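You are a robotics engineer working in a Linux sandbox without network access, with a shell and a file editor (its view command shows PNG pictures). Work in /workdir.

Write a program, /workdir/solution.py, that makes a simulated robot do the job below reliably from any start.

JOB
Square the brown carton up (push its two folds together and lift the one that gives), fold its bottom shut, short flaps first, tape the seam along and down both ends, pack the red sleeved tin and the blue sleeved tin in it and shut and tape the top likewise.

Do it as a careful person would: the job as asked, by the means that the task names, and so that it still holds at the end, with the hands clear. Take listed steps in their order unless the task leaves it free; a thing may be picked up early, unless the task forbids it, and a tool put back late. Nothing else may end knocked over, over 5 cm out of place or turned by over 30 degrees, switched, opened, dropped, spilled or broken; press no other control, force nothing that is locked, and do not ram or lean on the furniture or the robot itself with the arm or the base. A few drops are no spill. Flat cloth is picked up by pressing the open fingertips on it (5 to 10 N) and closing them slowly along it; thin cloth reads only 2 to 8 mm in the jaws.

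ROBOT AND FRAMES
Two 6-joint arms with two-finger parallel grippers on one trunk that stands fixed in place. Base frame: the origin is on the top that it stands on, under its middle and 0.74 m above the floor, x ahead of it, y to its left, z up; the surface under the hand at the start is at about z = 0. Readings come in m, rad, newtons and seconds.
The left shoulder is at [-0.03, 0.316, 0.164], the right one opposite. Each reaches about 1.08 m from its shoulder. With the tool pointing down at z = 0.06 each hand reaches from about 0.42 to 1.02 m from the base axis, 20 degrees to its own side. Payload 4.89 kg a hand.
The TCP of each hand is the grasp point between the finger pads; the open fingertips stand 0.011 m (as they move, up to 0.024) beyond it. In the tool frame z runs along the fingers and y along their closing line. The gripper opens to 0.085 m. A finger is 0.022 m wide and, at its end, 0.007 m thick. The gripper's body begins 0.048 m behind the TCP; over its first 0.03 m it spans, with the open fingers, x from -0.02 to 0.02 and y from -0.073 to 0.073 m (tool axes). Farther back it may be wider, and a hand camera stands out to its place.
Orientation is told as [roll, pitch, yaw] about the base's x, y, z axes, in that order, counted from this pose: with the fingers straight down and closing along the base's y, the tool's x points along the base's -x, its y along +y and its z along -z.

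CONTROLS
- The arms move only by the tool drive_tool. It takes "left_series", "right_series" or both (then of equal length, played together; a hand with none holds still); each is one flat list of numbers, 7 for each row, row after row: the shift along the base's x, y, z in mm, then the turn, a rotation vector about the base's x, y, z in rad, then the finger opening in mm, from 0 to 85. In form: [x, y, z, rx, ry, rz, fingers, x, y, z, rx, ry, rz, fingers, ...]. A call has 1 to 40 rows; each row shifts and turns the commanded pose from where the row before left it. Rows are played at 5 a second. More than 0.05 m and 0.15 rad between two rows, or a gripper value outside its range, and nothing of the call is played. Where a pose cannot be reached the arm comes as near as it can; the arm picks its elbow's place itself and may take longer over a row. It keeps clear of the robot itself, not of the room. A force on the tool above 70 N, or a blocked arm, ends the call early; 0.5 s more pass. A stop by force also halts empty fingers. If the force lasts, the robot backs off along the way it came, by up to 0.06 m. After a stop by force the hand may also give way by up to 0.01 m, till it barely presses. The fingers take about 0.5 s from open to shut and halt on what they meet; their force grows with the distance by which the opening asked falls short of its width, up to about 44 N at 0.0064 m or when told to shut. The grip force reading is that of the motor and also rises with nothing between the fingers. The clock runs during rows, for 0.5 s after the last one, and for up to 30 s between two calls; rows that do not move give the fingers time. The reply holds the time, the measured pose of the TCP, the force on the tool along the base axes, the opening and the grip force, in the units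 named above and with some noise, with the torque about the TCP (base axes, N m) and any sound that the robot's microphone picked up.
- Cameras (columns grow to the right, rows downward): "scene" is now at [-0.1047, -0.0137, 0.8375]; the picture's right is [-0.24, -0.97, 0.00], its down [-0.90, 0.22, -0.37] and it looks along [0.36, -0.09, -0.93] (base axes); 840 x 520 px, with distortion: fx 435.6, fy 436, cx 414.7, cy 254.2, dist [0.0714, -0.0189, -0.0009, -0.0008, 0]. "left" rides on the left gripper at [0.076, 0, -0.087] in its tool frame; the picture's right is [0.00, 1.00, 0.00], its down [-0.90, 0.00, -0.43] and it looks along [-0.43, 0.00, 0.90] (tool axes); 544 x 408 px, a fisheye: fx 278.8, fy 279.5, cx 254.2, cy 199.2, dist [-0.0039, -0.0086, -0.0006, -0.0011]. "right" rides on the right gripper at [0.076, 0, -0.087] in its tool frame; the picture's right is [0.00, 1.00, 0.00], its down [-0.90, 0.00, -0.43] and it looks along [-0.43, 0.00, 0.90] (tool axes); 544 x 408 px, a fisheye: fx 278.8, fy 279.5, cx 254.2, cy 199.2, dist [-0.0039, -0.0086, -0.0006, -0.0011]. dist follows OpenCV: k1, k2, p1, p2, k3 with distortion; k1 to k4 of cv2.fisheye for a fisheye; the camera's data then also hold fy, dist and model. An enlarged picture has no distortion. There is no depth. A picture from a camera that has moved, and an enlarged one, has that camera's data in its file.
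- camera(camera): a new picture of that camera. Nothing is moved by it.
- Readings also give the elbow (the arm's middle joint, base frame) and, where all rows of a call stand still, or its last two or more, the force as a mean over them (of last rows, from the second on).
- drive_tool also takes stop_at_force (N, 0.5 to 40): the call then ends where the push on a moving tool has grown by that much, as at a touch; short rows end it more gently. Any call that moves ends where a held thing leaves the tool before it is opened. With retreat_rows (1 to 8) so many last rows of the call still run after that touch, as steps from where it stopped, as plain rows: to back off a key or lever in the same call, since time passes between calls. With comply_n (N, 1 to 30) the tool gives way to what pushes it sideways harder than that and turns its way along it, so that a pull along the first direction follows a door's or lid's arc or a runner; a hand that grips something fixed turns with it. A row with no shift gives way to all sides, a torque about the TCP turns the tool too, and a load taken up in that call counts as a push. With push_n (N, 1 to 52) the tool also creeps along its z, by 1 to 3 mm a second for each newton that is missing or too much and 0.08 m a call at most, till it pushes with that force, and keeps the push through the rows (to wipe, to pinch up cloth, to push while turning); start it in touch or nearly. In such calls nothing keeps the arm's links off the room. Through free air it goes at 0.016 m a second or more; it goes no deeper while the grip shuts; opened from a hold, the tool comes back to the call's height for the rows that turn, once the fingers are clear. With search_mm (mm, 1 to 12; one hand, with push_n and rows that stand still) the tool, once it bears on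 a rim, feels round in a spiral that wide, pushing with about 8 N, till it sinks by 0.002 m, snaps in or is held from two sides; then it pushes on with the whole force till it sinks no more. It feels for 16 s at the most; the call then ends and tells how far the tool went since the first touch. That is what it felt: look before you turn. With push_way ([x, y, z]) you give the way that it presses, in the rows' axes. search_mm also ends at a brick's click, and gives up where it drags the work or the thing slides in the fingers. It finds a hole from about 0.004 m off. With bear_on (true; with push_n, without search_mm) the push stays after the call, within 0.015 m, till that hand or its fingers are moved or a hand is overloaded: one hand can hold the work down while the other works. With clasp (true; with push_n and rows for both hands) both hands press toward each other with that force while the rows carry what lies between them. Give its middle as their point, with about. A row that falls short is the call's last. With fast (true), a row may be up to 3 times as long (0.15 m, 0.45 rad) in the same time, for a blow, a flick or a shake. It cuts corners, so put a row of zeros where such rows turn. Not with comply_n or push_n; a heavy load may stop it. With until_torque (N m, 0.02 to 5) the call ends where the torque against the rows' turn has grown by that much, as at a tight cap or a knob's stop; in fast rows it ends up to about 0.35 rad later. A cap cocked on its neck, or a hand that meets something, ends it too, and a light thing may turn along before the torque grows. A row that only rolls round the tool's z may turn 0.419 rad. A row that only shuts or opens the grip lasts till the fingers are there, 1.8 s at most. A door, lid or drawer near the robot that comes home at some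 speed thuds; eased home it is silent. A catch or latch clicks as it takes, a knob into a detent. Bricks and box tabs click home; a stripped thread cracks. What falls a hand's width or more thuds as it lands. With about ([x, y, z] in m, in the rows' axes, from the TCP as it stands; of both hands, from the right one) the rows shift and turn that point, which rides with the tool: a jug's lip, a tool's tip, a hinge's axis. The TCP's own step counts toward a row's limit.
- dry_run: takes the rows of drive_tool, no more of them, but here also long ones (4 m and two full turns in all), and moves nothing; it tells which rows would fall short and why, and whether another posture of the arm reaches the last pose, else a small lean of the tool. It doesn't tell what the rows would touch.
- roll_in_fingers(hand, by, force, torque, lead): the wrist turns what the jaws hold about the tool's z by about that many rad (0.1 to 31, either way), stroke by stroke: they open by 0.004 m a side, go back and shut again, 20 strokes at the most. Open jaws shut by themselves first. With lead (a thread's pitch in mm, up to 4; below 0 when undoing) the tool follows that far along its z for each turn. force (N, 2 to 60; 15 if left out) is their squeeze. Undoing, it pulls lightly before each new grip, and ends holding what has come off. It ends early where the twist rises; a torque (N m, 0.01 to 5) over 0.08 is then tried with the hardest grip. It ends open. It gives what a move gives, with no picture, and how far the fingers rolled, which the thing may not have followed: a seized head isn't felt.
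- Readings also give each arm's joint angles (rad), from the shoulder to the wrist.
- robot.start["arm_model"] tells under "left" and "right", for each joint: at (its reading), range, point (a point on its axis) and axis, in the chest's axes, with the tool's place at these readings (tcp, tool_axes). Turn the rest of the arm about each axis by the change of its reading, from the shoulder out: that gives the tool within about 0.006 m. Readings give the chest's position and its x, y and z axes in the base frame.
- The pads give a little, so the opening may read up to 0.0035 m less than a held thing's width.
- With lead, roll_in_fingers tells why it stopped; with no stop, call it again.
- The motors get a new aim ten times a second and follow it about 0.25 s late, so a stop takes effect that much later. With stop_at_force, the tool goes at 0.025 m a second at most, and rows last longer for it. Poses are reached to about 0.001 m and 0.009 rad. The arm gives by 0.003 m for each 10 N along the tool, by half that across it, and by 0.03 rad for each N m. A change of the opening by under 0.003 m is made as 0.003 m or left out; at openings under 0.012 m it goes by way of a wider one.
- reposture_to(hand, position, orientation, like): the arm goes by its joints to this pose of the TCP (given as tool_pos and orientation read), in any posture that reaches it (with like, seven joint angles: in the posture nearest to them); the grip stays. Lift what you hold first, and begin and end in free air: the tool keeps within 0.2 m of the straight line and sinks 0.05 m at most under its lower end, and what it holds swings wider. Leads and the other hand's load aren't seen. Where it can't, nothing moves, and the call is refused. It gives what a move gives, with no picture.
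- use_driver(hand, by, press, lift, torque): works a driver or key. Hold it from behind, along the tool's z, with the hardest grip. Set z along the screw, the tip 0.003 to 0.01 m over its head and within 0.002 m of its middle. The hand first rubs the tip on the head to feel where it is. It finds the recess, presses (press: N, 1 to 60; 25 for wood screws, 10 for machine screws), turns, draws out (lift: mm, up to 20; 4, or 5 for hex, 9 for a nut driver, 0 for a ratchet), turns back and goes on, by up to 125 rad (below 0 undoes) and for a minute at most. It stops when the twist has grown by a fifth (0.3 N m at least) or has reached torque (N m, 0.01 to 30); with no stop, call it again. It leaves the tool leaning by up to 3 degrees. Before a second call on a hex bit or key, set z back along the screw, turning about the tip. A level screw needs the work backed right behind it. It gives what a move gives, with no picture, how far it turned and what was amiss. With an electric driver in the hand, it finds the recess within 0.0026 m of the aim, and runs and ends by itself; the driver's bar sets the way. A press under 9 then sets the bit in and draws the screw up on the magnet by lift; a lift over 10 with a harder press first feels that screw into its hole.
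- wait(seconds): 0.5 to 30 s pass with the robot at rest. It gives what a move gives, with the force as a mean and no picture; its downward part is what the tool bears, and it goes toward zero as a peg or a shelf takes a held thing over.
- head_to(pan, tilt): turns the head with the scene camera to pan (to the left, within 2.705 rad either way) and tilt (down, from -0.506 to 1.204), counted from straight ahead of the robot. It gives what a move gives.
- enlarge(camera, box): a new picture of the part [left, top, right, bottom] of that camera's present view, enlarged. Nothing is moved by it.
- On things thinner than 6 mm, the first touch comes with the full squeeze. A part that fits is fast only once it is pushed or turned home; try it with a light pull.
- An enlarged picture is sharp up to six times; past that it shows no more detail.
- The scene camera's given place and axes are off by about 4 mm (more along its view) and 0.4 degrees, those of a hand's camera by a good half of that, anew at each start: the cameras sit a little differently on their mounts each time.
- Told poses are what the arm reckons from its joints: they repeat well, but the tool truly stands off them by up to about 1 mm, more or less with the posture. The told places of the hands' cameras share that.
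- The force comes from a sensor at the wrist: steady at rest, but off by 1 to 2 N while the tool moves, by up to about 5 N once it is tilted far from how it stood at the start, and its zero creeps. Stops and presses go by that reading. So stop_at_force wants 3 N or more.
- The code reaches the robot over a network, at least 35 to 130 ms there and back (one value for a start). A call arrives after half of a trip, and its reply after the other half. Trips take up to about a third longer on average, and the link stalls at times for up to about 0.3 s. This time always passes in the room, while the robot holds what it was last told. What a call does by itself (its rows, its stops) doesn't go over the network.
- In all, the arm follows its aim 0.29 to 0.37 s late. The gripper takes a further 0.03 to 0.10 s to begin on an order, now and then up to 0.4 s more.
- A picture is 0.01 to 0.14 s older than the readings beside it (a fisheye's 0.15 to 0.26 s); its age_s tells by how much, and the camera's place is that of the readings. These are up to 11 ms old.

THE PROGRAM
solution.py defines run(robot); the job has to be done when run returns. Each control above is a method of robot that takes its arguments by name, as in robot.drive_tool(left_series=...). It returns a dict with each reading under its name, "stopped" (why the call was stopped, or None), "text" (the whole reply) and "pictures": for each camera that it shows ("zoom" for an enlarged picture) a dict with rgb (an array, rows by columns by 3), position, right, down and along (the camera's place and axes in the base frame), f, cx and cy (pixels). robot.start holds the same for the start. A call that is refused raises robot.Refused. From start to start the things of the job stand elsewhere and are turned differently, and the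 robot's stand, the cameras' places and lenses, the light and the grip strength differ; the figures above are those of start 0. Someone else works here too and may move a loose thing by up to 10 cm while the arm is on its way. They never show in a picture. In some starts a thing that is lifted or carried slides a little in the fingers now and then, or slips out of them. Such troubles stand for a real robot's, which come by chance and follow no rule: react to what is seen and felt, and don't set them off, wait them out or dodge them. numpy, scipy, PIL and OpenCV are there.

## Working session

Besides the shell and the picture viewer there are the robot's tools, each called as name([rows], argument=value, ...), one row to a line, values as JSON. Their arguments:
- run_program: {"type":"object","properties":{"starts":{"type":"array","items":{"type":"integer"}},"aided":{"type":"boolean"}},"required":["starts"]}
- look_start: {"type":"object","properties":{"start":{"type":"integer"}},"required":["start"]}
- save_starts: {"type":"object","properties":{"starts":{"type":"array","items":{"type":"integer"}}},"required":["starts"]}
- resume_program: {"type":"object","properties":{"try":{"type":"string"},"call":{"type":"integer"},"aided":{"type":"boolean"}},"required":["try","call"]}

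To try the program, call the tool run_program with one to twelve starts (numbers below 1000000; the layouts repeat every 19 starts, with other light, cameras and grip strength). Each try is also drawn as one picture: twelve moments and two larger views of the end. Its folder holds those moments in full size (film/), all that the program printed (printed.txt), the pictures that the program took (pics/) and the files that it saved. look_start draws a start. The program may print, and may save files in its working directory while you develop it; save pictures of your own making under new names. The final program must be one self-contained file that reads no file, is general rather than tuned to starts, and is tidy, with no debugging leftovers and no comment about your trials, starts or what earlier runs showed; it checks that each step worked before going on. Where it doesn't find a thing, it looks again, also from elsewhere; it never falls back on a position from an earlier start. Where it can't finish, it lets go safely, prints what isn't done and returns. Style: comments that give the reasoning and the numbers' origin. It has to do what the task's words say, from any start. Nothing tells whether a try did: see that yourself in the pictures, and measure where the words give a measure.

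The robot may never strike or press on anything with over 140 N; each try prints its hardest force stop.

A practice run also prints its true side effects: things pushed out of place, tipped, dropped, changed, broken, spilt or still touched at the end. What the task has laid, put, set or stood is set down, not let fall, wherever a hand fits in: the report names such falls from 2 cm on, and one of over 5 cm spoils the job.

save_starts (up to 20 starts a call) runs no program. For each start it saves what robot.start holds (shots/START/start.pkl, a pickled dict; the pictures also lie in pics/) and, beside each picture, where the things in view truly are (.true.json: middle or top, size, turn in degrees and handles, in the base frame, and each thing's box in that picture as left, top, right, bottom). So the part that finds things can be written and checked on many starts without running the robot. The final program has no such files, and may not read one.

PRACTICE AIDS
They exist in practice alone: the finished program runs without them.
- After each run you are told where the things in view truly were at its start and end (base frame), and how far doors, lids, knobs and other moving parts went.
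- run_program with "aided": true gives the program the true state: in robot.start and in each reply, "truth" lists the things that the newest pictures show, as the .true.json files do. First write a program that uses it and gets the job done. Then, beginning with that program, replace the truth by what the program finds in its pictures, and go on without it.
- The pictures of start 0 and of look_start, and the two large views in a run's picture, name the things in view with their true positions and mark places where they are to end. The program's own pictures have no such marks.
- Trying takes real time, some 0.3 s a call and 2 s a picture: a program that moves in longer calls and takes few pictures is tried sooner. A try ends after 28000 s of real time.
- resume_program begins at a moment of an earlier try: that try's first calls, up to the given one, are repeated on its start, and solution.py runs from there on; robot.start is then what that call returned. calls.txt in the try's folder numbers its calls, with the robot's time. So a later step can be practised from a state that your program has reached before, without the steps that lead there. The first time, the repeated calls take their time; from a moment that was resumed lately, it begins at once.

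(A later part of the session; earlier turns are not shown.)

```bash
cd /workdir; cat dev/spy.py dev/build.py dev/l.sh dev/t.sh /tmp/x.py; dev/l.sh 050 13 14 | cut -c1-220
```

```text
# ---- dev: logging
import time as _time, json as _json, traceback as _tb, pickle as _pickle
np.set_printoptions(precision=4,suppress=True,linewidth=200)
_LOG=open('log.txt','a',buffering=1)
def log(*a): print(*a,file=_LOG)
def _mm(f): p=table_place(f); return '(%.0f %.0f %.1f)'%(p[0]*1000,p[1]*1000,p[2])
REPLAY={}
class Spy:
    def __init__(s,robot): s.robot=robot; s.start=robot.start; s.Refused=robot.Refused; s.n=globals().get('CALL0',0); s.truth={}; s.cell=None; s.t=0; s.new={}; s.last={k:v for k,v in robot.start.items() if k!='pictures'}
    def __getattr__(s,name):
        def f(**kw):
            debug=kw.pop('debug',False)
            if s.n+1 in REPLAY:
                was,r=REPLAY[s.n+1]; assert was==name,(s.n+1,was,name)
            else: r=getattr(s.robot,name)(**kw)
            s.n+=1; s.t=r.get('time',s.t)
            keep={k:v for k,v in r.items() if k!='pictures' or (name in('camera','enlarge') and not debug and globals().get('KEEP',True))}
            with open('replies.pkl','ab') as g: _pickle.dump((s.n,name,keep),g)
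            if 'left_tool_pos' in r: s.last={k:v for k,v in r.items() if k!='pictures'}
            if name in('camera','enlarge'): s.new={}
            for t in r.get('truth') or (): s.truth[t['name']]=t; s.new[t['name']]=t
            fr=[x for x in _tb.extract_stack() if x.name not in('_run_code','_run_module_as_main','run_path','_run_module_code','f','drive','play','run','<lambda>','w','<module>')][-2:]
            o='%d %s t=%.0f'%(s.n,'/'.join('%s:%d'%(x.name,x.lineno) for x in fr),s.t)
            if name in('camera','enlarge'):
                with open('truth.jsonl','a') as g: g.write(_json.dumps({'call':s.n,'cam':kw['camera'] if name=='camera' else 'zoom','truth':r.get('truth'),'q':[a.joints.tolist() for a in s.cell.arms],'w':[float(a.width) for a in s.cell.arms],'corr':s.job.eyes.mount.tolist(),'box':None if s.job.box is None else [s.job.box.frame.tolist(),s.job.box.shut],'places':{n:p.tolist() for n,p in s.job.places.items()},'step':s.step})+'\n')
                log(o,name,kw['camera'])
            elif name in('drive_tool','wait'):
                for h in [k[:-7] for k in kw if k.endswith('series')] or ['left','right']:
                    o+=' |%s p%s F%s M%s w%.1f'%(h[0],np.round(np.array(r[h+'_tool_pos'])*1000).astype(int).tolist(),r[h+'_wrist_force'],r[h+'_wrist_torque'],r[h+'_grip_width']*1000)
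                if r.get('heard'): o+=' H:'+str(r['heard'])[:60]
                if r['stopped']: o+=' STOP '+str(r['stopped'])[:90]
                if 'out of reach' in r['text']: o+=' REACH '+[l for l in r['text'].split('\n') if 'out of reach' in l][0][-110:]
                log(o.replace(', ',','))
            return r
        return f
def _true(spy,name):
    n,d={'carton':('brown carton',0),'gun':('red tape gun',0),'red tin':('red sleeved tin',90),'blue tin':('blue sleeved tin',90)}[name]
    t=spy.new.get(n); return '-' if t is None else _mm(on_table(*t['centre'][:2],t['yaw']+d))
def _wrap(cls,name,show):
    g=getattr(cls,name)
    def w(*a,**k):
        r=g(*a,**k); show(r,*a); return r
    setattr(cls,name,w)
_find=find
def find(picture,name,near=None):
    r=_find(picture,name,near); log('  find',name,'-' if r[0] is None else _mm(r[0]),'%.2f'%r[1],'true',_true(SPY,name)); return r
_wrap(Eyes,'flat_carton',lambda r,s,p: log('  carton',_mm(r),'meant',_mm(p),'true',_true(SPY,'carton')))
def true_box(spy,box):
    T=spy.new
    log('  flaps',' '.join('%s=%.0f'%(''.join(w[0] for w in k.split()[2:4]),t['now']) for k,t in sorted(T.items()) if 'now' in t and 'carton' in k),
        [(k,[t.get(x) for x in('centre','top','yaw','tilt') if x in t]) for k,t in T.items() if k in('brown carton','brown carton inside') or 'sleeved' in k])
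    f=box.frame; t=T.get('brown carton'); i=T.get('brown carton inside')
    if t is not None:
        c=np.array(t['centre']); ax=0 if abs(f[2,0])<0.5 else 1
        d=wrapped(t['yaw']-np.degrees(np.arctan2(f[1,ax],f[0,ax])),90); R=turn(Z,d)@f[:3,:3]; return pose(c-R@[0,0.077,0],R)
    if i is not None and abs(f[2,2])>0.9: return pose([*i['top'][:2],0],turn(Z,wrapped(i['yaw']-table_place(f)[2],90))@f[:3,:3])
if not hasattr(Eyes,'box'):
    def _box(s,box):
        s.close_up(box.frame[:3,3],0.22); f=true_box(SPY,box)
        if f is None: log('  BOX NOT SEEN'); return box
        log('  box',f[:3,3],'thought',box.frame[:3,3],'turned %.1f'%np.degrees(twist(box.frame,f)[2]))
        if norm(f[:2,3]-box.frame[:2,3])>0.06: raise Trouble('box far off')
        return Box(f,box.shut)
    Eyes.box=_box
def _state(job): return {k:(('Box',v.frame,v.shut) if isinstance(v,Box) else v) for k,v in job.__dict__.items() if k not in('cell','eyes','plan','left','right')},job.cell.blocks,job.cell.clutter,job.eyes.mount,job.eyes.pan,SPY.last,job.eyes.overview and {**job.eyes.overview.__dict__,'image':np.zeros((520,840,1),'u1'),'blurred':{}},[(a.aim,a.opening,a.load) for a in job.cell.arms]
def flaps(tag='',box=[300,120,520,300]):
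    r=SPY.enlarge(camera='scene',box=box,debug=True); T={t['name']:t for t in r['truth']}
    log('   ',tag,' '.join('%s=%.0f'%(''.join(w[0] for w in k.split()[2:4]),t['now']) for k,t in sorted(T.items()) if 'now' in t and 'carton' in k),[(t['top'],t['yaw']) for k,t in T.items() if k=='brown carton inside'])
def dev_job(robot):
    global SPY
    SPY=Spy(robot); job=SPY.job=Job(SPY); SPY.cell=job.cell; SPY.step=''
    return job
def run(robot):
    first=0
    if globals().get('STATE'):
        import base64,zlib
        first,n,(d,blocks,clutter,mount,pan,*more,arms)=_pickle.loads(zlib.decompress(base64.b64decode(STATE)))
        REPLAY.update(_pickle.loads(zlib.decompress(base64.b64decode(REPLIES))))
        if more: robot.start=more[0]
        job=dev_job(robot); SPY.n,job.cell.blocks,job.cell.clutter,job.eyes.mount,job.eyes.pan=n,blocks,clutter,mount,pan; job.__dict__.update(d)
        if isinstance(job.box,tuple): job.box=Box(*job.box[1:])
        for a,(a.aim,a.opening,a.load) in zip(job.cell.arms,arms): pass
        if more: job.eyes.overview=Picture.__new__(Picture); job.eyes.overview.__dict__.update(more[1])
        else: job.eyes.overview=Picture(SPY.camera(camera='scene')['pictures']['scene'],NO_LOAD)
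    else: job=dev_job(robot)
    t0=_time.time(); done=[]
    try:
        for k,(what,step) in list(enumerate(job.steps()))[first:globals().get('LAST')]:
            _pickle.dump((k,SPY.n,_state(job)),open('state%02d.pkl'%k,'wb')); SPY.step=what
            log('STEP %d %s real %.0f'%(k,what,_time.time()-t0)); done.append('%d@%d'%(k,SPY.n)); step()
        _pickle.dump((k+1,SPY.n,_state(job)),open('state%02d.pkl'%(k+1),'wb')); print('done')
    except Trouble as e:
        print('TROUBLE in',k,what,':',e,[(x.name,x.lineno) for x in _tb.extract_tb(e.__traceback__)][1:])
        try: SPY.camera(camera='scene',debug=True)
        except Exception: pass
    print('steps',' '.join(done),'real %.0f'%(_time.time()-t0))
# build.py final | dev [RUN STEP] [last=N] [extra.py] : solution.py from src (dev: with logging; RUN STEP: resume state)
import sys,pickle,glob,base64,zlib,os
R=lambda f: open('/workdir/'+f).read()
src=''.join(R('src/'+f) for f in sorted(os.listdir('/workdir/src')) if f.endswith('.py'))
if sys.argv[1]=='dev':
    src+=R('dev/spy.py'); a=sys.argv[2:]
    for x in a:
        if x.startswith('last='): src+='LAST=%s\n'%x[5:]
        if x.endswith('.py'): src+=open(x).read()
    upto=[int(x[5:]) for x in a if x.startswith('call=')]
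    a=[x for x in a if '=' not in x and not x.endswith('.py')]
    if a:
        run=sorted(glob.glob('/workdir/runs/%s*'%a[0]))[-1]; b=open(run+'/state%02d.pkl'%int(a[1]),'rb').read()
        src+='STATE=%r\n'%base64.b64encode(zlib.compress(b)).decode()
        class U(pickle.Unpickler):
            def find_class(s,m,n): return type(n,(),{}) if not m.startswith(('numpy','builtins')) else super().find_class(m,n)
        import io; n=U(io.BytesIO(b)).load()[1]; rep={}
        if upto:
            g=open(run+'/replies.pkl','rb')
            while True:
                try: k,name,r=pickle.load(g)
                except EOFError: break
                if n<k<=upto[0]: rep[k]=(name,r)
        src+='REPLIES=%r\n'%base64.b64encode(zlib.compress(pickle.dumps(rep))).decode()
        print('resume',os.path.basename(run),'call',(upto or [n])[0])
open('/workdir/solution.py','w').write(src); compile(src,'solution.py','exec')
#!/bin/bash
# l.sh [run-glob] [from-step] [to-step]: print log
cd /workdir; R=$(ls -d runs/${1:-*}* | tail -1); [ "$1" = last ] && R=$(ls -d runs/* | tail -1)
awk -v a=${2:-0} -v b=${3:-99} '/^STEP/{s=$2} s>=a && s<=b' $R/log.txt | grep -v -E "${X:-(fold_back|travel:)[^HS]*$|camera scene|enlarge}" | cut -c1-${W:-210}
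#!/bin/bash
# t.sh RUN step n: compact tail of a step's log
W=170 /workdir/dev/l.sh $1 $2 $2 | sed 's/_drive:[0-9]*//g; s/ M\[[^]]*\]//' | awk '/roller/{printf " => %s",$0; next}{printf "\n%s",$0}' | sed 's/  */ /g' | tail -${3:-30}; echo
def _peek(job,end=1):
    g=job.box.ground(); c=job.cell
    for lean in(45,35,55):
        for cam in(1,-1):
            t=g@pose([end*0.2,0,job.box.top()+0.04],leaning(end*X,lean,cam*end*X))
            try: c.travel(job.left,t,OPEN); c.wait(0.5); SPY.camera(camera='left',debug=True); return
            except Trouble as e: log(e)
_w=Cell.press
def _press(s,arm,direction,*a):
    _w(s,arm,direction,*a); j=SPY.job
    if len(arm.load): log('      roller',np.round(apply(inverse(j.box.ground())@s.left.tool@inverse(j.taping_grip),ROLLER)*1000,1),'F',np.round(j.box.ground()[:3,:3].T@(s.left.force-a[-1]),1))
Cell.press=_press
_t=Job.tape
def _tape(s): s.taping_grip=s.taping_grip.copy(); s.taping_grip[0,3]=-0.05; _t(s); _peek(s)
Job.tape=_tape
_l=Job.look_at_box
def _look(s):
    if SPY.step.startswith('pack'): s.cell.wait(0.5); SPY.camera(camera='left',debug=True)
    _l(s)
Job.look_at_box=_look
STEP 13 pack the red tin real 0
205 hand_picture:948/wait:464 t=531 |l p[158,140,124] F[0.1,0.9,0.3] M[-0.09,0.0,-0.02] w84.8 |r p[291,-385,502] F[-0.8,-0.6,0.5] M[0.19,-0.11,0.05] w60.4
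206 loose_thing:1004/hand_picture:952 t=531 camera left
207 pack:1671/pick:1416 t=532 |l p[157,139,93] F[0.5,0.1,0.8] M[0.02,0.04,-0.02] w84.8
208 pack:1671/pick:1417 t=535 |l p[157,139,44] F[0.2,0.4,1.5] M[0.0,0.02,-0.04] w84.8
209 pick:1418/grip:461 t=537 |l p[157,139,44] F[0.0,1.3,4.5] M[-0.05,0.07,-0.04] w57.2
210 pack:1671/pick:1422 t=538 |l p[157,140,94] F[0.5,0.6,-0.9] M[-0.05,0.07,-0.02] w57.2
212 pack:1673 t=549 |l p[259,-4,101] F[-0.2,0.0,-0.1] M[0.04,-0.07,-0.05] w57.2
213 pack:1674 t=552 |l p[259,-4,58] F[-0.9,-0.2,0.0] M[0.04,-0.15,-0.06] w57.2
214 pack:1675/grip:461 t=554 |l p[259,-4,59] F[-0.8,0.0,1.6] M[0.03,-0.12,-0.06] w63.2
215 pack:1677 t=555 |l p[259,-4,101] F[0.1,0.6,0.6] M[-0.05,-0.03,-0.06] w63.2
216 pack:1679/grip:461 t=557 |l p[259,-4,101] F[0.3,0.6,0.6] M[-0.06,-0.01,-0.05] w0.0
217 pack:1680 t=563 |l p[267,-12,56] F[0.6,0.1,0.7] M[0.02,0.05,-0.03] w0.0
218 pack:1681 t=566 |l p[273,-19,252] F[0.8,0.6,0.1] M[-0.06,0.1,-0.04] w0.0
219 _look:1817/wait:464 t=567 |l p[273,-19,251] F[0.7,0.6,0.1] M[-0.05,0.09,-0.04] w0.0 |r p[291,-385,502] F[-0.6,-0.6,0.4] M[0.18,-0.1,0.03] w60.4
220 pack:1682/_look:1817 t=567 camera left
  flaps  [('brown carton', [[0.232, 0.054, 0.052], 42.0, 90]), ('red sleeved tin', [[0.237, 0.018, 0.028], -48.0, 0]), ('brown carton inside', [[0.284, -0.003, 0.008], 42.0]), ('blue sleeved tin', [[0.432, 0.13
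  box [ 0.2835 -0.0032  0.052 ] thought [ 0.2875 -0.0053  0.054 ] turned -1.0
STEP 14 pack the blue tin real 33
224 hand_picture:948/wait:464 t=577 |l p[432,131,124] F[-0.1,0.6,1.1] M[-0.04,-0.03,-0.02] w85.2 |r p[291,-385,502] F[-0.5,-0.6,0.3] M[0.18,-0.09,0.01] w60.4
225 loose_thing:1004/hand_picture:952 t=577 camera left
226 pack:1671/pick:1416 t=578 |l p[433,129,95] F[0.0,0.6,1.0] M[-0.06,-0.02,-0.04] w85.2
227 pack:1671/pick:1417 t=581 |l p[433,130,44] F[-0.1,0.6,1.8] M[-0.05,-0.04,-0.03] w85.2
228 pick:1418/grip:461 t=582 |l p[433,130,44] F[0.7,-0.3,1.9] M[0.07,0.03,-0.04] w57.2
229 pack:1671/pick:1422 t=584 |l p[433,130,94] F[0.3,0.0,-0.4] M[0.03,0.01,-0.07] w57.2
231 pack:1673 t=596 |l p[284,-32,101] F[-0.1,1.8,-0.6] M[-0.25,-0.03,-0.07] w57.2
232 pack:1674 t=598 |l p[284,-32,58] F[0.8,0.8,0.4] M[-0.14,0.06,-0.07] w57.2
233 pack:1675/grip:461 t=605 |l p[284,-32,58] F[0.0,1.3,-1.2] M[-0.18,-0.08,-0.08] w59.6
234 pack:1677 t=606 |l p[284,-33,100] F[0.5,1.4,-2.7] M[-0.25,0.01,-0.05] w59.6
235 pack:1681 t=609 |l p[269,-16,250] F[0.8,0.1,-2.2] M[-0.04,0.06,-0.04] w59.6
236 _look:1817/wait:464 t=610 |l p[269,-16,250] F[0.7,0.0,-2.3] M[-0.02,0.06,-0.04] w59.6 |r p[291,-385,502] F[-0.4,-0.7,0.1] M[0.18,-0.09,0.03] w60.4
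237 pack:1682/_look:1817 t=610 camera left
  flaps bb=90 bt=1 bw=91 fb=90 ft=1 lb=90 lw=89 rb=90 rt=-0 rw=89 [('brown carton', [[0.28, 0.292, 0.463], 174.0, 75]), ('red sleeved tin', [[0.308, 0.325, 0.46], 92.0, 33]), ('brown carton inside', [[0.298, 0.
  box [0.3566 0.284  0.463 ] thought [ 0.2835 -0.0032  0.054 ] turned 42.0
```

```bash
cd /workdir; ls runs/050*/ runs/050*/pics; python - <<'E'
from PIL import Image
import glob
f=sorted(glob.glob('/workdir/runs/050*/pics/*left*.png')); print(f)
ims=[Image.open(x) for x in f]
W=Image.new('RGB',(544*2,408*2))
for i,im in enumerate(ims[-4:]): W.paste(im,((i%2)*544,(i//2)*408))
W.save('/workdir/v/a.png')
E
```

```text
runs/050_start16/:
calls.txt
film
film.png
log.txt
pics
printed.txt
replies.pkl
solution.py
state13.pkl
state14.pkl
truth.jsonl

runs/050_start16/pics:
251_zoom.json
251_zoom.png
254_left.json
254_left.png
269_left.json
269_left.png
271_zoom.json
271_zoom.png
274_left.json
274_left.png
287_left.json
287_left.png
290_zoom.json
290_zoom.png
291_scene.json
291_scene.png
['/workdir/runs/050_start16/pics/254_left.png', '/workdir/runs/050_start16/pics/269_left.png', '/workdir/runs/050_start16/pics/274_left.png', '/workdir/runs/050_start16/pics/287_left.png']
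```

View /workdir/v/a.png

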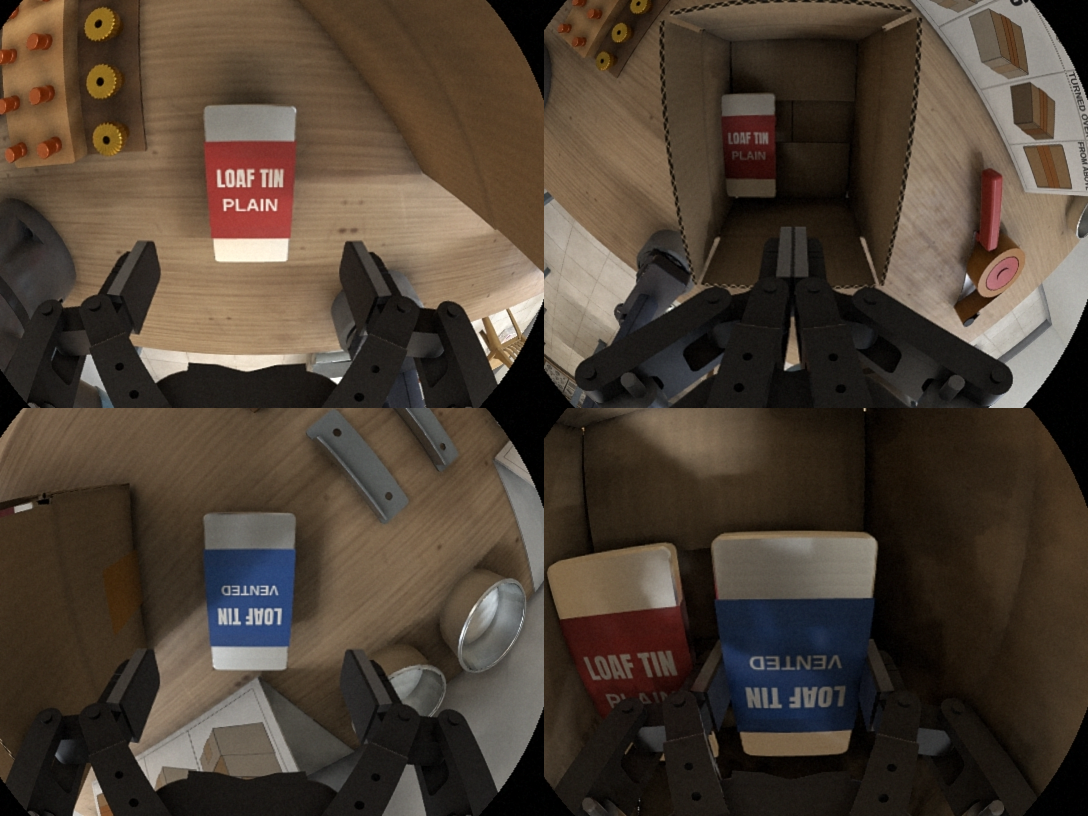

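```bash
cd /workdir; python - <<'E'
import re
p='src/e_job.py'; s=open(p).read()
s=s.replace('''def tin_grip(lean, camera):
    """The tool in a tin's frame: across it, the fingertips 18 mm down its sides, leant along it."""
    return pose(Z * (2 * TIN[2] + 0.002), leaning(X, lean, camera * X))''','''def tin_grip(lean, camera, at=0):
    """The tool in a tin's frame: across it, the fingertips 18 mm down its sides, leant along it."""
    return pose([at, 0, 2 * TIN[2] + 0.002], leaning(X, lean, camera * X))''')
s=s.replace("UPRIGHT_TIN_GRIPS = [tin_grip(0, camera) for camera in (1, -1)]","PACKING_GRIPS = [tin_grip(10 * end, end, -0.015 * end) for end in (1, -1)]   # one grip, from either end")
s=s.replace('UPRIGHT_TIN_GRIPS','PACKING_GRIPS')
a=s.index('    def packing(self, box, side):'); b=s.index('# -------------------------------------------------------------------------------------------- job')
s=s[:a]+'''    def packing(self, box, corner):
        """The left hand's move that lays a tin lengthwise in one of two opposite corners, and then pushes it to the wall.

        The knuckles are nearly as wide as the box, so the hand goes in along its middle and then swings
        about them. Two fingers do not fit beside two tins, so the tins lie staggered and are held near
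        their outer ends.
        """
        ground = box.ground() @ on_table(0, 0, 90 + 90 * corner)
        tool, rim = pose(Z * 2 * CARD) @ PACKING_GRIPS[0], box.top() - CARD + FLAP
        knuckles = drawn_back(tool, 0.095)[:3, 3]
        poses = [ground @ pose([-out, 0, height]) @ placed(knuckles, knuckles, turn(X, swing)) @ tool for out, swing, height in (
            (0.02, 0, rim + 0.02), (0.02, 0, 0.05), (0.035, 9, 0.046), (0.035, 9, 0.003), (0.02, -11, 0.046), (0.02, -11, 0.002), (0.02, 5.5, 0.002))]
        with self.supposing(box=box.walls()):
            return self.cell.choose(self.left, [Move(poses)], 2 * TIN[1], work="box")


'''+s[b:]
s=s.replace('''    def pack(self, name, side):
        """Lay a tin lengthwise in one half of the box."""
        cell, left, move = self.cell, self.left, self.plan.packing(self.box, side)''','''    def pack(self, name, corner):
        """Lay a tin lengthwise in one half of the box."""
        cell, left, move = self.cell, self.left, self.plan.packing(self.box, corner)''')
s=s.replace("cell.grip(left, left.width + 0.006)","cell.grip(left, left.width + 0.008)")
open(p,'w').write(s)
E
cat dev/kmock.py dev/kall.sh /tmp/k1.py; python dev/build.py dev 048 13 /tmp/x.py
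```

```text
# kinematic mock of the whole job on true layouts: kmock.py K [K..]
import sys,time,pickle,io,contextlib,traceback
sys.path.insert(0,'/workdir/dev')
import lay, xlib
src=''.join(open('/workdir/src/'+f).read() for f in('a_geo.py','b_arm.py','c_things.py','e_job.py'))
S=type(sys)('S'); exec(compile(src,'SRC','exec'),S.__dict__); import numpy as np
open('/tmp/SRC.py','w').write(src)
def true_map(k):
    dy,dx,th,B=lay.layout(k)
    P=np.stack(list(np.meshgrid(*[S.MAP_LOW[i]+S.MAP_STEP*np.arange(S.MAP_SHAPE[i]) for i in(0,1)],indexing='ij'))+[np.zeros(S.MAP_SHAPE)+0.003],-1)
    d=np.min([xlib.sdf(P,*b) for n,b in B.items()]+[P[...,1]-(dy-0.8),P[...,0]+0.12-dx],0)
    return np.maximum(d,0),{n:[B[n]] for n in('leaf','leaf2','wall')},th
class Rob:
    def __init__(s,k):
        s.d=pickle.load(open(f'/workdir/shots/{k}/start.pkl','rb')); s.t=0; s.n=0; s.low=[]
        s.q={h:xlib.qof(s.d,h) for h in('left','right')}; s.M={h:xlib.fk(h,s.q[h]) for h in s.q}; s.w={h:0.085 for h in s.q}; s.start=s.reply(); s.held={}
    def reply(s):
        r=dict(s.d,text='',stopped=None,heard='snap')
        for h in s.q: r[h+'_tool_pos']=list(s.M[h][:3,3]); r[h+'_orientation']=xlib.rpy(s.M[h]); r[h+'_joint angles']=xlib.q7(s.q[h]); r[h+'_grip_width']=s.w[h]
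        return r
    def drive_tool(s,left_series=None,right_series=None,**kw):
        ser={h:np.reshape(v,(-1,7)) for h,v in(('left',left_series),('right',right_series)) if v is not None}; s.n+=1; s.t+=0.6; worst=(9,)
        for i in range(len(list(ser.values())[0])):
            s.t+=max(0.2,max(np.linalg.norm(v[i,:3]) for v in ser.values())/25*('stop_at_force' in kw))
            for h,v in ser.items():
                assert np.linalg.norm(v[i,:3])<=50 and np.linalg.norm(v[i,3:6])<=0.15 and 0<=v[i,6]<=85,v[i]
                s.M[h]=xlib.T(s.M[h][:3,3]+v[i,:3]/1000,xlib.Rot.from_rotvec(v[i,3:6]).as_matrix()@s.M[h][:3,:3]); s.w[h]=max(v[i,6]/1000,s.held.get(h,0))
                if v[i,6]>0: s.held.pop(h,0)
                q=xlib.ik(h,s.M[h]); c=xlib.clear(h,q,s.q['left' if h=='right' else 'right'],s.w[h])
                if np.abs(q-s.q[h]).max()>0.7: c=(-0.4,'jump%d'%np.abs(q-s.q[h]).argmax())
                s.q[h]=q; worst=min(worst,c+(h,))
        if worst[0]<0: s.low.append((s.step,[f.name for f in traceback.extract_stack() if f.filename=='SRC'][-3:-1],worst))
        return s.reply()
    def wait(s,seconds): s.t+=seconds; return s.reply()
def go(k):
    rob=Rob(k); places,bench,clutter=pickle.load(open('/workdir/dev/surv/%d.pkl'%k,'rb')); tall={'bench':bench}
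    class Eyes:
        def __init__(s,cell): s.cell=cell
        def rise(s):
            c=s.cell; c.blocks.update(tall); c.clutter=clutter
            c.drive({a:[S.raised(a.aim,0.42-a.aim[2,3])] for a in c.arms}); c.fold_back(*c.arms)
        def survey(s):
            s.rise()
            return places
        def loose_thing(s,name,places,arm): rob.held[arm.side]=0.022 if name=='gun' else 0.057; rob.keep=True; return places[name]
        def calibrate(s,p): return p
        def flat_carton(s,p): return p
        def box(s,b): return b
    S.Eyes=Eyes; S.Cell.press=lambda *a: None
    if not hasattr(S.Cell,'grip0'): S.Cell.grip0=S.Cell.grip
    def grip(c,arm,op):
        if op==0 and traceback.extract_stack()[-2].name=='pick': rob.held[arm.side]=0.022 if arm.opening<0.06 else 0.057
        S.Cell.grip0(c,arm,op)
    S.Cell.grip=grip
    job=S.Job(rob); t0=time.time(); out=''
    try:
        for what,step in job.steps():
            rob.step=what; step()
            if what=='plan': out+=' W%s S%s'%(np.round(S.table_place(job.taping_site),2).tolist(),np.round(S.table_place(job.squaring_site[0]),2).tolist()+[job.squaring_site[1]])
            if what=='clear a place': out+=' tins%s'%[np.round(S.table_place(job.places[n]),2).tolist() for n in S.TINS]
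            if what=='plan': out+=' gun%s b%.0f'%(np.round(S.table_place(job.gun_spot),2).tolist(),np.degrees(np.arcsin(job.taping_grip[0,2])))
        res='OK'
    except Exception as e:
        res='FAIL %s: %r %s'%(what,e,[(f.name,f.lineno) for f in traceback.extract_tb(e.__traceback__) if f.filename=='SRC'])
    import draw,cv2; im=draw.draw(S,job,[(f,h,c) for f,h,c in((getattr(job,'taping_site',None),[0.104,0.079,0],(0,160,0)),) if f is not None]); cv2.putText(im,str(k),(5,25),0,0.8,(0,0,0),2); cv2.imwrite('/tmp/km%d.png'%k,im); go.job=job
    print(k,res,'sim %.0f s %d calls cpu %.0f'%(rob.t,rob.n,time.time()-t0),out.replace(', ',','),rob.low[:4] or '',flush=True)
if __name__=='__main__':
    for k in sys.argv[1:]: go(int(k))
#!/bin/bash
cd /workdir; L=${@:-0 1 3 4 5 6 7 8 9 10 11 12 13 14 15 16 17 18}
echo $L | tr ' ' '\n' | OMP_NUM_THREADS=1 xargs -P2 -n1 python dev/kmock.py 2>&1 | sort -n | sed 's/np.float64//g' | cut -c1-${W:-400}
import sys; sys.path.insert(0,'/workdir/dev')
from see import *
import kmock
from itertools import product
X,Y,Z=np.eye(3)
def cell_for(k):
    rob=kmock.Rob(k); c=S.Cell(rob); places,bench,c.clutter=pickle.load(open('/workdir/dev/surv/%d.pkl'%k,'rb')); c.blocks['bench']=bench; return c,places
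if __name__=='__main__':
  for k,site in((16,(0.28,0,45)),(0,(0.26,-0.05,45)),(6,(0.26,-0.14,45)),(4,(0.28,-0.09,45))):
    c,places=cell_for(k); P=S.Planner(c)
    for up in(0,1):
        box=S.Box(S.on_table(*site)@S.pose(0*Z,S.turn(X,180))) if not up else S.Box(S.on_table(*site),(-1,))
        ground,top=box.ground(),box.top()
        for arm in c.arms:
          for side,end in product((1,-1),(1,-1)):
            hinge=ground@S.pose([0,side*0.075,top-0.004]); o=''
            for lean,cam in product((45,55,70),(1,-1)):
                grip=S.pose([end*0.088,side*0.002,0.05],S.leaning(end*X,lean,cam*X))
                poses=[hinge@S.pose(0*Z,S.turn(X,side*a))@grip for a in S.sweep(0,42,7)]
                m=S.Move([S.drawn_back(poses[0],0.06),*poses])
                holds=[ground@S.touching(np.array([0,-side*0.03,top-0.004]),S.leaning(-side*Y,l,cm*Y),S.OPEN,-Z) for l,cm in product((0,5),(-1,1))]
                holds=[S.Move([S.raised(h,0.11),h]) for h in holds]
                with P.supposing(box=box.body(*[([0,s*0.075,top],[0.1,0.004,0.075]) for s in(1,-1)])):
                    r=c.rate(arm,[m],0.03,work='box',beside=S.NO_LOAD)[0]
                    r2=c.rate(c.other(arm),holds,S.OPEN,work='box',beside=m.balls).max() if r>0 else -1
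                o+=' %d/%d:%s'%(lean,cam,'-' if min(r,r2)<=0 else '%.0f'%(min(r,r2)*1000))
            if ':-' in o and o.count(':-')==6: continue
            print(k,up,arm.side,'side',side,'end',end,o)
resume 048_start16 call 203
```

```bash
cd /workdir; dev/kall.sh 16 0
```

```text
0 OK sim 712 s 252 calls cpu 27  W[0.3,-0.02,45.0] S[0.26,-0.14,-80.0,0] gun[0.3,-0.52,-120.0] b33 tins[[0.47,0.12,90.0],[0.06,0.13,135.0]] 
16 OK sim 721 s 250 calls cpu 29  W[0.29,-0.0,45.0] S[0.29,-0.04,-80.0,0] gun[0.38,-0.38,-120.0] b33 tins[[0.17,0.14,0.0],[0.43,0.13,135.0]] [('put the gun back', ['carry', 'pick'], (-0.006, 'w2-upper', 'right')), ('put the gun back', ['pick', 'grip'], (-0.006, 'w2-upper', 'right'))]
```

resume_program(try="048_start16", call=203, aided=true)

```text
start 16: the program ran to its end; ended at 874 s after 136 calls; force stops 0; side effects: order tape gun is still touched; picture: runs/051_start16/film.png
truly, at the start (base frame, m): brown carton middle [0.25, -0.112, 0.002], turned -103.0 degrees; red sleeved tin middle [0.162, 0.115, 0.021], turned -26.0 degrees; brown carton inside top [0.207, -0.102, 0.079], turned -103.0 degrees; blue sleeved tin middle [0.388, 0.12, 0.021], turned 171.0 degrees; round pie tin middle [0.62, 0.28, 0.023], turned -90.0 degrees; round pie tin middle [0.615, 0.155, 0.023], turned -90.0 degrees; leaflet middle [0.593, -0.146, 0.133], turned -92.0 degrees; end handle middle [0.425, 0.257, 0.009], turned -90.0 degrees; end handle middle [0.425, 0.332, 0.009], turned -90.0 degrees; tack pin middle [0.324, 0.3, 0.025], turned -90.0 degrees; thumb nut middle [0.324, 0.245, 0.018], turned -90.0 degrees; tack pin middle [0.324, 0.345, 0.025], turned -90.0 degrees; tack pin middle [0.281, 0.3, 0.025], turned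 -90.0 degrees; thumb nut middle [0.281, 0.245, 0.018], turned -90.0 degrees; tack pin middle [0.281, 0.345, 0.025], turned -90.0 degrees; tack pin middle [0.238, 0.3, 0.025], turned -90.0 degrees
truly, at the end (base frame, m): brown carton middle [0.237, 0.05, 0.052], turned 42.0 degrees; red tape gun middle [0.267, -0.507, 0.029], turned 29.0 degrees; round pie tin middle [0.62, -0.55, 0.023], turned -90.0 degrees
truly, parts that move: brown carton front top flap turns from 90 (shut) to 0 (open) degrees: 1 at the start, 0 to 90.3 on the way, 90.3 at the end; brown carton front bottom flap turns from 90 (shut) to 0 (open) degrees: 90.3 at the start, 90 to 90.3 on the way, 90 at the end; brown carton right top flap turns from 90 (shut) to 0 (open) degrees: -0 at the start, -0 to 114.7 on the way, 90 at the end; brown carton left top flap turns from 90 (shut) to 0 (open) degrees: 1.3 at the start, 1.3 to 114.5 on the way, 90 at the end; brown carton left bottom flap turns from 90 (shut) to 0 (open) degrees: 89.9 at the start, 89.7 to 89.9 on the way, 89.7 at the end; brown carton left wall turns from 90 (shut) to 0 (open) degrees: 88.9 at the start, 88.9 to 88.9 on the way, 88.9 at the end; brown carton right bottom flap turns from 90 (shut) to 0 (open) degrees: 89.9 at the start, 89.7 to 89.9 on the way, 89.7 at the end; brown carton back top flap turns from 90 (shut) to 0 (open) degrees: 0.9 at the start, 0.9 to 90.3 on the way, 90.3 at the end
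TROUBLE in 19 put the gun back : a move was stopped (stopped in row 5 (right hand): the force on the tool changed by as much as was asked; the commanded pose now lies on the row's line, as far along as the tool got) [('return_gun', 1602), ('carry', 1443), ('put', 1433), ('drive', 457)]
steps 13@203 14@222 15@239 16@239 17@245 18@271 19@327 real 520
```

```bash
cd /workdir; W=190 dev/l.sh 051 13 17 | sed 's/_drive:[0-9]*//g; s/ M\[[^]]*\]//g' | grep -v -E "travel|hand_picture"; dev/t.sh 051 19 12
```

```text
STEP 13 pack the red tin real 0
207 pack:1671/pick:1416 t=532 |l p[151,140,93] F[-0.2,-0.3,0.9] w84.8
208 pack:1671/pick:1417 t=535 |l p[142,140,44] F[-0.2,0.0,1.7] w84.8
209 pick:1418/grip:461 t=537 |l p[142,140,44] F[0.2,0.6,1.5] w57.2
210 pack:1671/pick:1422 t=538 |l p[142,141,94] F[0.0,0.4,-1.1] w57.2
212 pack:1673 t=553 |l p[334,20,100] F[-0.2,0.8,-0.2] w57.2
213 pack:1674 t=555 |l p[334,19,56] F[0.3,1.5,0.1] w57.2
214 pack:1675/grip:461 t=557 |l p[334,19,56] F[0.5,1.4,1.0] w65.2
215 pack:1677 t=558 |l p[334,20,99] F[0.8,1.5,0.5] w65.2
216 pack:1679/grip:461 t=560 |l p[334,20,99] F[0.6,1.5,0.6] w0.0
217 pack:1680 t=566 |l p[319,13,55] F[0.2,2.0,0.6] w0.0
218 pack:1681 t=569 |l p[313,19,252] F[0.8,0.8,0.4] w0.0
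219 _look:1817/wait:464 t=570 |l p[313,19,251] F[0.7,0.5,0.4] w0.0 |r p[291,-385,502] F[-0.7,-0.4,0.3] w60.4
220 pack:1682/_look:1817 t=570 camera left
  flaps  [('brown carton', [[0.238, 0.049, 0.052], 42.0, 90]), ('red sleeved tin', [[0.348, -0.018, 0.028], 132.0, 0]), ('brown carton inside', [[0.29, -0.008, 0.008], 42.0]), ('blue sleeved
  box [ 0.2895 -0.0082  0.052 ] thought [ 0.2875 -0.0053  0.054 ] turned -1.0
STEP 14 pack the blue tin real 71
226 pack:1671/pick:1416 t=580 |l p[436,126,94] F[0.1,1.4,1.1] w85.2
227 pack:1671/pick:1417 t=582 |l p[443,120,44] F[0.0,1.3,0.8] w85.2
228 pick:1418/grip:461 t=584 |l p[443,120,44] F[0.6,1.4,1.5] w57.2
229 pack:1671/pick:1422 t=585 |l p[443,120,94] F[-0.2,1.7,-0.9] w57.2
231 pack:1673 t=597 |l p[243,-31,100] F[0.0,0.4,0.4] w57.2
232 pack:1674 t=600 |l p[243,-31,57] F[-1.0,0.9,-0.4] w57.2
233 pack:1675/grip:461 t=601 |l p[243,-31,56] F[-1.1,1.2,0.5] w65.2
234 pack:1677 t=603 |l p[243,-31,101] F[-0.5,0.0,0.1] w65.2
235 pack:1681 t=606 |l p[264,-32,252] F[0.0,1.0,-0.3] w65.2
236 _look:1817/wait:464 t=607 |l p[264,-32,252] F[0.0,0.9,-0.4] w65.2 |r p[291,-385,502] F[-0.4,-0.2,-0.1] w60.4
237 pack:1682/_look:1817 t=607 camera left
  flaps  [('brown carton', [[0.238, 0.049, 0.052], 42.0, 90]), ('red sleeved tin', [[0.348, -0.018, 0.028], 132.0, 0]), ('brown carton inside', [[0.29, -0.008, 0.008], 42.0]), ('blue sleeved
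  box [ 0.2895 -0.0082  0.052 ] thought [ 0.2895 -0.0082  0.054 ] turned 0.0
STEP 15 steer real 122
STEP 16 short flaps real 122
242 fold_short_flaps:1560 t=624 |l p[395,86,169] F[-1.4,0.2,0.2] w0.0 |r p[185,-102,169] F[0.3,-0.4,0.9] w0.0
243 fold_short_flaps:1561 t=631 |l p[326,23,103] F[-3.0,-0.3,2.8] w0.0 |r p[255,-39,104] F[2.1,2.1,2.7] w0.0
244 fold_short_flaps:1562/wait:464 t=634 |l p[326,23,103] F[-3.0,-0.4,2.6] w0.0 |r p[254,-39,103] F[2.5,1.4,2.5] w0.0
245 fold_short_flaps:1563 t=636 |l p[349,44,217] F[0.0,0.8,-0.6] w0.0 |r p[231,-60,217] F[0.1,-0.3,0.3] w0.0
STEP 17 long flaps real 155
249 fold_long_flaps:1575 t=652 |l p[303,108,154] F[-3.7,1.1,1.0] w30.0
250 fold_long_flaps:1576/grip:461 t=653 |l p[303,107,153] F[-4.0,1.1,1.1] w12.0
251 fold_long_flaps:1577/grip:461 t=655 |l p[303,107,154] F[-4.1,1.5,1.1] w3.6
252 fold_long_flaps:1578 t=656 |r p[310,-32,156] F[-0.2,-0.3,0.7] w85.2
253 fold_long_flaps:1579 t=659 |r p[310,-31,113] F[-0.1,-0.3,3.7] w85.6
254 fold_long_flaps:1580 t=662 |l p[328,80,138] F[-4.3,0.7,2.4] w3.6
255 fold_long_flaps:1581 t=664 |r p[309,-32,222] F[-0.6,-0.2,-0.6] w85.2
257 fold_long_flaps:1585 t=669 |r p[370,-98,167] F[0.4,0.3,0.7] w0.0
258 fold_long_flaps:1586 t=675 |r p[307,-26,133] F[1.8,-0.5,5.4] w0.0
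259 _press:1809/press:472 t=676 |r p[307,-26,131] F[2.5,-1.0,5.1] w0.0
260 _press:1809/press:472 t=678 |r p[307,-26,131] F[-1.2,-1.0,10.1] w0.0
261 fold_long_flaps:1589 t=680 |l p[313,96,152] F[-4.8,2.6,1.1] w3.6
262 fold_long_flaps:1590/grip:461 t=682 |l p[313,96,152] F[-4.8,0.8,1.1] w20.0
263 fold_long_flaps:1591 t=684 |l p[358,124,179] F[-4.9,1.3,0.7] w20.0
265 fold_long_flaps:1585 t=690 |l p[212,79,169] F[-0.9,2.1,0.2] w0.0
266 fold_long_flaps:1586 t=695 |l p[271,12,131] F[-0.8,3.5,4.3] w0.0
267 _press:1809/press:472 t=697 |l p[271,12,128] F[-1.4,3.2,4.2] w0.0
268 _press:1809/press:472 t=698 |l p[271,12,126] F[-1.5,3.8,4.5] w0.0
269 _press:1809/press:472 t=700 |l p[271,12,126] F[-1.8,4.4,6.8] w0.0
270 _press:1809/press:472 t=701 |l p[271,12,126] F[-2.1,4.7,9.4] w0.0
271 fold_long_flaps:1592 t=704 |r p[339,-63,227] F[0.2,0.6,0.1] w0.0 |l p[242,44,229] F[0.5,2.5,-0.1] w0.0

STEP 19 put the gun back real 498
330 hand_picture:948/wait:464 t=860 |l p[290,385,502] F[0.7,0.5,0.2] w85.2 |r p[373,-355,94] F[0.2,0.2,1.3] M[-0.15,0.04,0.07] w50.0
331 loose_thing:1004/hand_picture:952 t=860 camera right
 find gun (374 -385 -120.9) 0.49 true (377 -383 -121.0)
332 carry:1442/pick:1416 t=862 |r p[379,-343,70] F[0.3,0.4,1.2] w50.0
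333 carry:1442/pick:1417 t=863 |r p[380,-340,65] F[0.5,-0.2,1.4] w50.0 REACH oached as far as the arm can: row 2 (row 2: the arm would meet the robot's 
334 pick:1418/grip:461 t=864 |r p[380,-340,65] F[1.3,0.6,1.3] w22.0
335 carry:1442/pick:1422 t=866 |r p[395,-316,82] F[0.8,0.3,-2.1] w22.0
337 carry:1443/put:1432 t=872 |r p[239,-541,54] F[-3.6,-0.8,6.5] w22.4
338 carry:1443/put:1433 t=874 |r p[240,-542,45] F[-1.3,0.6,3.8] w22.0 STOP stopped in row 5 (right hand): the force on the tool changed by as much as wa
```

View /workdir/runs/051_start16/film.png

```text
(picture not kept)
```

```bash
cd /workdir; dev/t.sh 051 18 70 | cut -c1-200; grep -h "out of reach" -r runs/051*/calls.txt | head -3; python - <<'E'
import pickle
g=open('/workdir/runs/051_start16/replies.pkl','rb')
while True:
    try: k,n,r=pickle.load(g)
    except EOFError: break
    if k in(332,333): print(k,r['right_joint angles'],[l for l in r['text'].split('\n') if 'reach' in l])
E
ls runs/051*/pics | tail -12; cat dev/wall.py
```

```text
STEP 18 tape the top real 279
274 hand_picture:948/wait:464 t=717 |l p[411,-290,99] F[-2.2,1.5,0.9] w50.0 |r p[290,-385,502] F[-1.1,-0.6,0.2] M[0.14,-0.16,0.06] w0.0
275 loose_thing:1004/hand_picture:952 t=717 camera left
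276 tape:1609/pick:1416 t=718 |l p[403,-303,74] F[-2.1,1.2,1.1] w50.0
277 tape:1609/pick:1417 t=721 |l p[390,-327,31] F[-1.2,1.9,0.5] w50.0
278 pick:1418/grip:461 t=722 |l p[390,-327,31] F[-2.2,0.7,0.3] w22.0
279 tape:1609/pick:1422 t=724 |l p[389,-327,81] F[-1.6,1.3,-4.5] w22.0
282 tape:1637/hold_down:1633 t=740 |r p[330,27,127] F[-1.6,1.4,8.6] w66.0
283 _press:1809/press:472 t=742 |r p[330,27,125] F[-2.1,-0.5,9.8] w66.0
284 _press:1809/press:472 t=743 |r p[330,26,124] F[-2.1,0.6,12.5] w66.4
285 _press:1809/press:472 t=745 |r p[330,27,124] F[-3.2,-1.1,14.4] w66.4
286 tape:1640/stroke:1625 t=748 |l p[196,-89,237] F[-5.1,-0.8,-4.9] w22.0 H:rip => roller [-113.3 1.4 43.6] F [-5.5 0.1 -1.1]
287 tape:1640/stroke:1625 t=750 |l p[196,-89,266] F[-5.7,-0.3,-5.6] w22.0 H:rip,snap,rip => roller [-112.9 1.2 72.5] F [-5.6 0.8 -1.8]
288 tape:1640/stroke:1625 t=752 |l p[196,-88,294] F[-4.9,-0.6,-4.9] w22.0 H:rip => roller [-112.6 1.4 101. ] F [-5.2 0.1 -1.1]
289 _tape:1813/tape:1642 t=756 |l p[207,-78,316] F[-1.9,3.0,-4.4] w22.0 H:rip
290 tape:1643/stroke:1625 t=758 |l p[206,-79,313] F[-1.6,2.1,4.3] w22.0
291 _press:1809/press:472 t=759 |l p[206,-79,313] F[-1.8,1.8,6.1] w22.0 => roller [-93. -0.3 120.1] F [-1.3 -0.2 9.9]
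292 tape:1643/stroke:1625 t=762 |l p[238,-50,314] F[-2.8,1.6,6.2] w22.0 H:rip,rip => roller [-67.2 -1. 120. ] F [-2.1 0.3 10. ]
293 _tape:1813/tape:1645 t=764 |r p[330,26,170] F[-0.8,0.2,-0.6] w65.2 STOP stopped in row 3 (right hand): the held thing left the tool; the commanded 
294 _tape:1813/tape:1645 t=765 |r p[330,26,200] F[-1.0,0.2,-0.4] w65.2
296 tape:1647/stroke:1625 t=775 |l p[269,-22,313] F[-1.7,2.5,0.8] w22.0 H:rip
297 _press:1809/press:472 t=776 |l p[269,-22,313] F[-1.6,2.9,5.3] w22.0
298 _press:1809/press:472 t=778 |l p[269,-22,313] F[-1.3,3.2,8.0] w22.0 => roller [-46.9 -0.7 120.2] F [ 0. 0.5 11.8]
299 tape:1647/stroke:1625 t=782 |l p[312,16,307] F[-3.3,1.6,6.6] w22.0 H:rip => roller [-17.8 -0.7 119.9] F [-2.5 0.6 10.4]
300 tape:1647/stroke:1625 t=786 |l p[361,62,296] F[-3.3,1.6,4.3] w22.0 H:rip,rip,rip => roller [ 21.8 -0.2 119.1] F [-2.5 0.6 8.1]
301 tape:1647/stroke:1625 t=790 |l p[409,104,283] F[-4.4,2.2,4.9] w22.0 H:rip,rip => roller [ 62.1 0.1 118.3] F [-2.9 1.8 8.7]
303 tape:1649/hold_down:1633 t=796 |r p[231,-61,125] F[1.1,0.6,3.9] w65.2
304 _press:1809/press:472 t=798 |r p[231,-61,125] F[0.5,-0.4,12.6] w66.0
305 _press:1809/press:472 t=799 |r p[231,-61,124] F[0.7,-0.5,15.7] w66.4
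306 _tape:1813/tape:1651 t=806 |l p[469,158,247] F[-2.3,3.0,-4.1] w22.0 H:rip,rip
307 tape:1653/stroke:1625 t=808 |l p[464,154,251] F[-0.1,5.4,-5.2] w22.0 H:rip
308 _press:1809/press:472 t=809 |l p[461,153,251] F[2.1,6.0,-4.3] w22.4 => roller [114.6 -0.6 99.9] F [ 4.4 0.3 -0.5]
309 tape:1653/stroke:1625 t=812 |l p[461,152,229] F[1.4,6.3,-3.1] w22.4 H:rip
310 _press:1809/press:472 t=813 |l p[460,152,229] F[2.5,6.8,-3.8] w22.4 => roller [114. -0.7 77. ] F [5.3 0.6 0. ]
311 tape:1653/stroke:1625 t=815 |l p[460,151,206] F[1.8,6.9,-3.3] w22.8 H:rip,snap,rip => roller [112.9 -0.5 54.5] F [4.8 1.2 0.5]
312 _tape:1813/tape:1656 t=816 |l p[452,144,213] F[1.0,7.1,-4.1] w22.8
313 _tape:1813/tape:1656 t=818 |l p[448,141,217] F[2.9,6.5,-4.9] w22.8 H:snap
314 _tape:1813/tape:1659 t=819 |l p[477,166,214] F[-4.2,2.5,-4.5] w22.4
315 _tape:1813/tape:1660 t=821 |r p[231,-61,169] F[0.6,-0.2,0.9] w65.2 STOP stopped in row 3 (right hand): the held thing left the tool; the commanded 
316 _tape:1813/tape:1660 t=822 |r p[231,-61,199] F[0.4,-0.2,0.8] w65.2
319 tape:1662/put:1432 t=832 |l p[389,-328,52] F[-1.7,1.1,-3.0] w22.0
320 tape:1662/put:1433 t=834 |l p[389,-328,32] F[-1.7,0.7,-1.5] w22.0
321 put:1434/grip:461 t=835 |l p[389,-328,32] F[-2.1,0.9,0.5] w50.4
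322 tape:1662/put:1437 t=837 |l p[411,-291,99] F[-1.2,0.7,-0.3] w50.4
 flaps [('brown carton', [[0.237, 0.05, 0.052], 42.0, 90]), ('red sleeved tin', [[0.346, -0.018, 0.028], 132.0, 0]), ('brown carton inside', [[0.288, -0.008, 0.008], 42
 box [ 0.2885 -0.0072 0.052 ] thought [ 0.2895 -0.0082 0.054 ] turned -0.0
326 _peek:1805/wait:464 t=849 |l p[438,127,148] F[-2.6,0.0,1.4] w85.2 |r p[290,-384,502] F[-0.5,-0.5,0.3] M[0.14,-0.09,0.01] w65.2
327 _tape:1813/_peek:1805 t=849 camera left
332 [-0.812, -0.415, 0.0, 2.765, 2.131, 0.904, 1.229] []
333 [-0.794, -0.384, 0.0, 2.779, 2.19, 0.899, 1.25] ["right hand out of reach, approached as far as the arm can: row 2 (row 2: the arm would meet the robot's body; short by 0.004 m and 0.0 rad)"]
290_zoom.json
290_zoom.png
329_left.json
329_left.png
381_zoom.json
381_zoom.png
384_left.json
384_left.png
389_right.json
389_right.png
397_scene.json
397_scene.png
import sys; sys.path.insert(0,'/workdir/dev')
from see import *
ims=[]
for r in sys.argv[1:]:
  for l,D,f in shots(glob.glob('/workdir/runs/%s*'%r)[0])[-1:]:
    pic=picture_of(l,D); t=[t for t in l['truth'] if t['name']=='brown carton inside'][0]
    G=S.on_table(*t['top'][:2],45+S.wrapped(t['yaw']-45,180))
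    ys,zs=np.meshgrid(np.arange(-0.09,0.09,0.0005),np.arange(0.2,0.0,-0.0005))
    P=S.apply(G,np.stack([0*ys+0.104,ys,zs],-1).reshape(-1,3)); u=pic.project(P).reshape(*ys.shape,2)
    im=cv2.remap(D['rgb'],u,None,cv2.INTER_LINEAR); im=np.clip(im*2.0,0,255).astype('u1')
    for z in np.arange(0.179,0,-0.02): cv2.line(im,(0,int((0.2-z)/0.0005)),(30,int((0.2-z)/0.0005)),(0,255,0))
    ims.append(im)
sheet(ims,len(ims),300)
```

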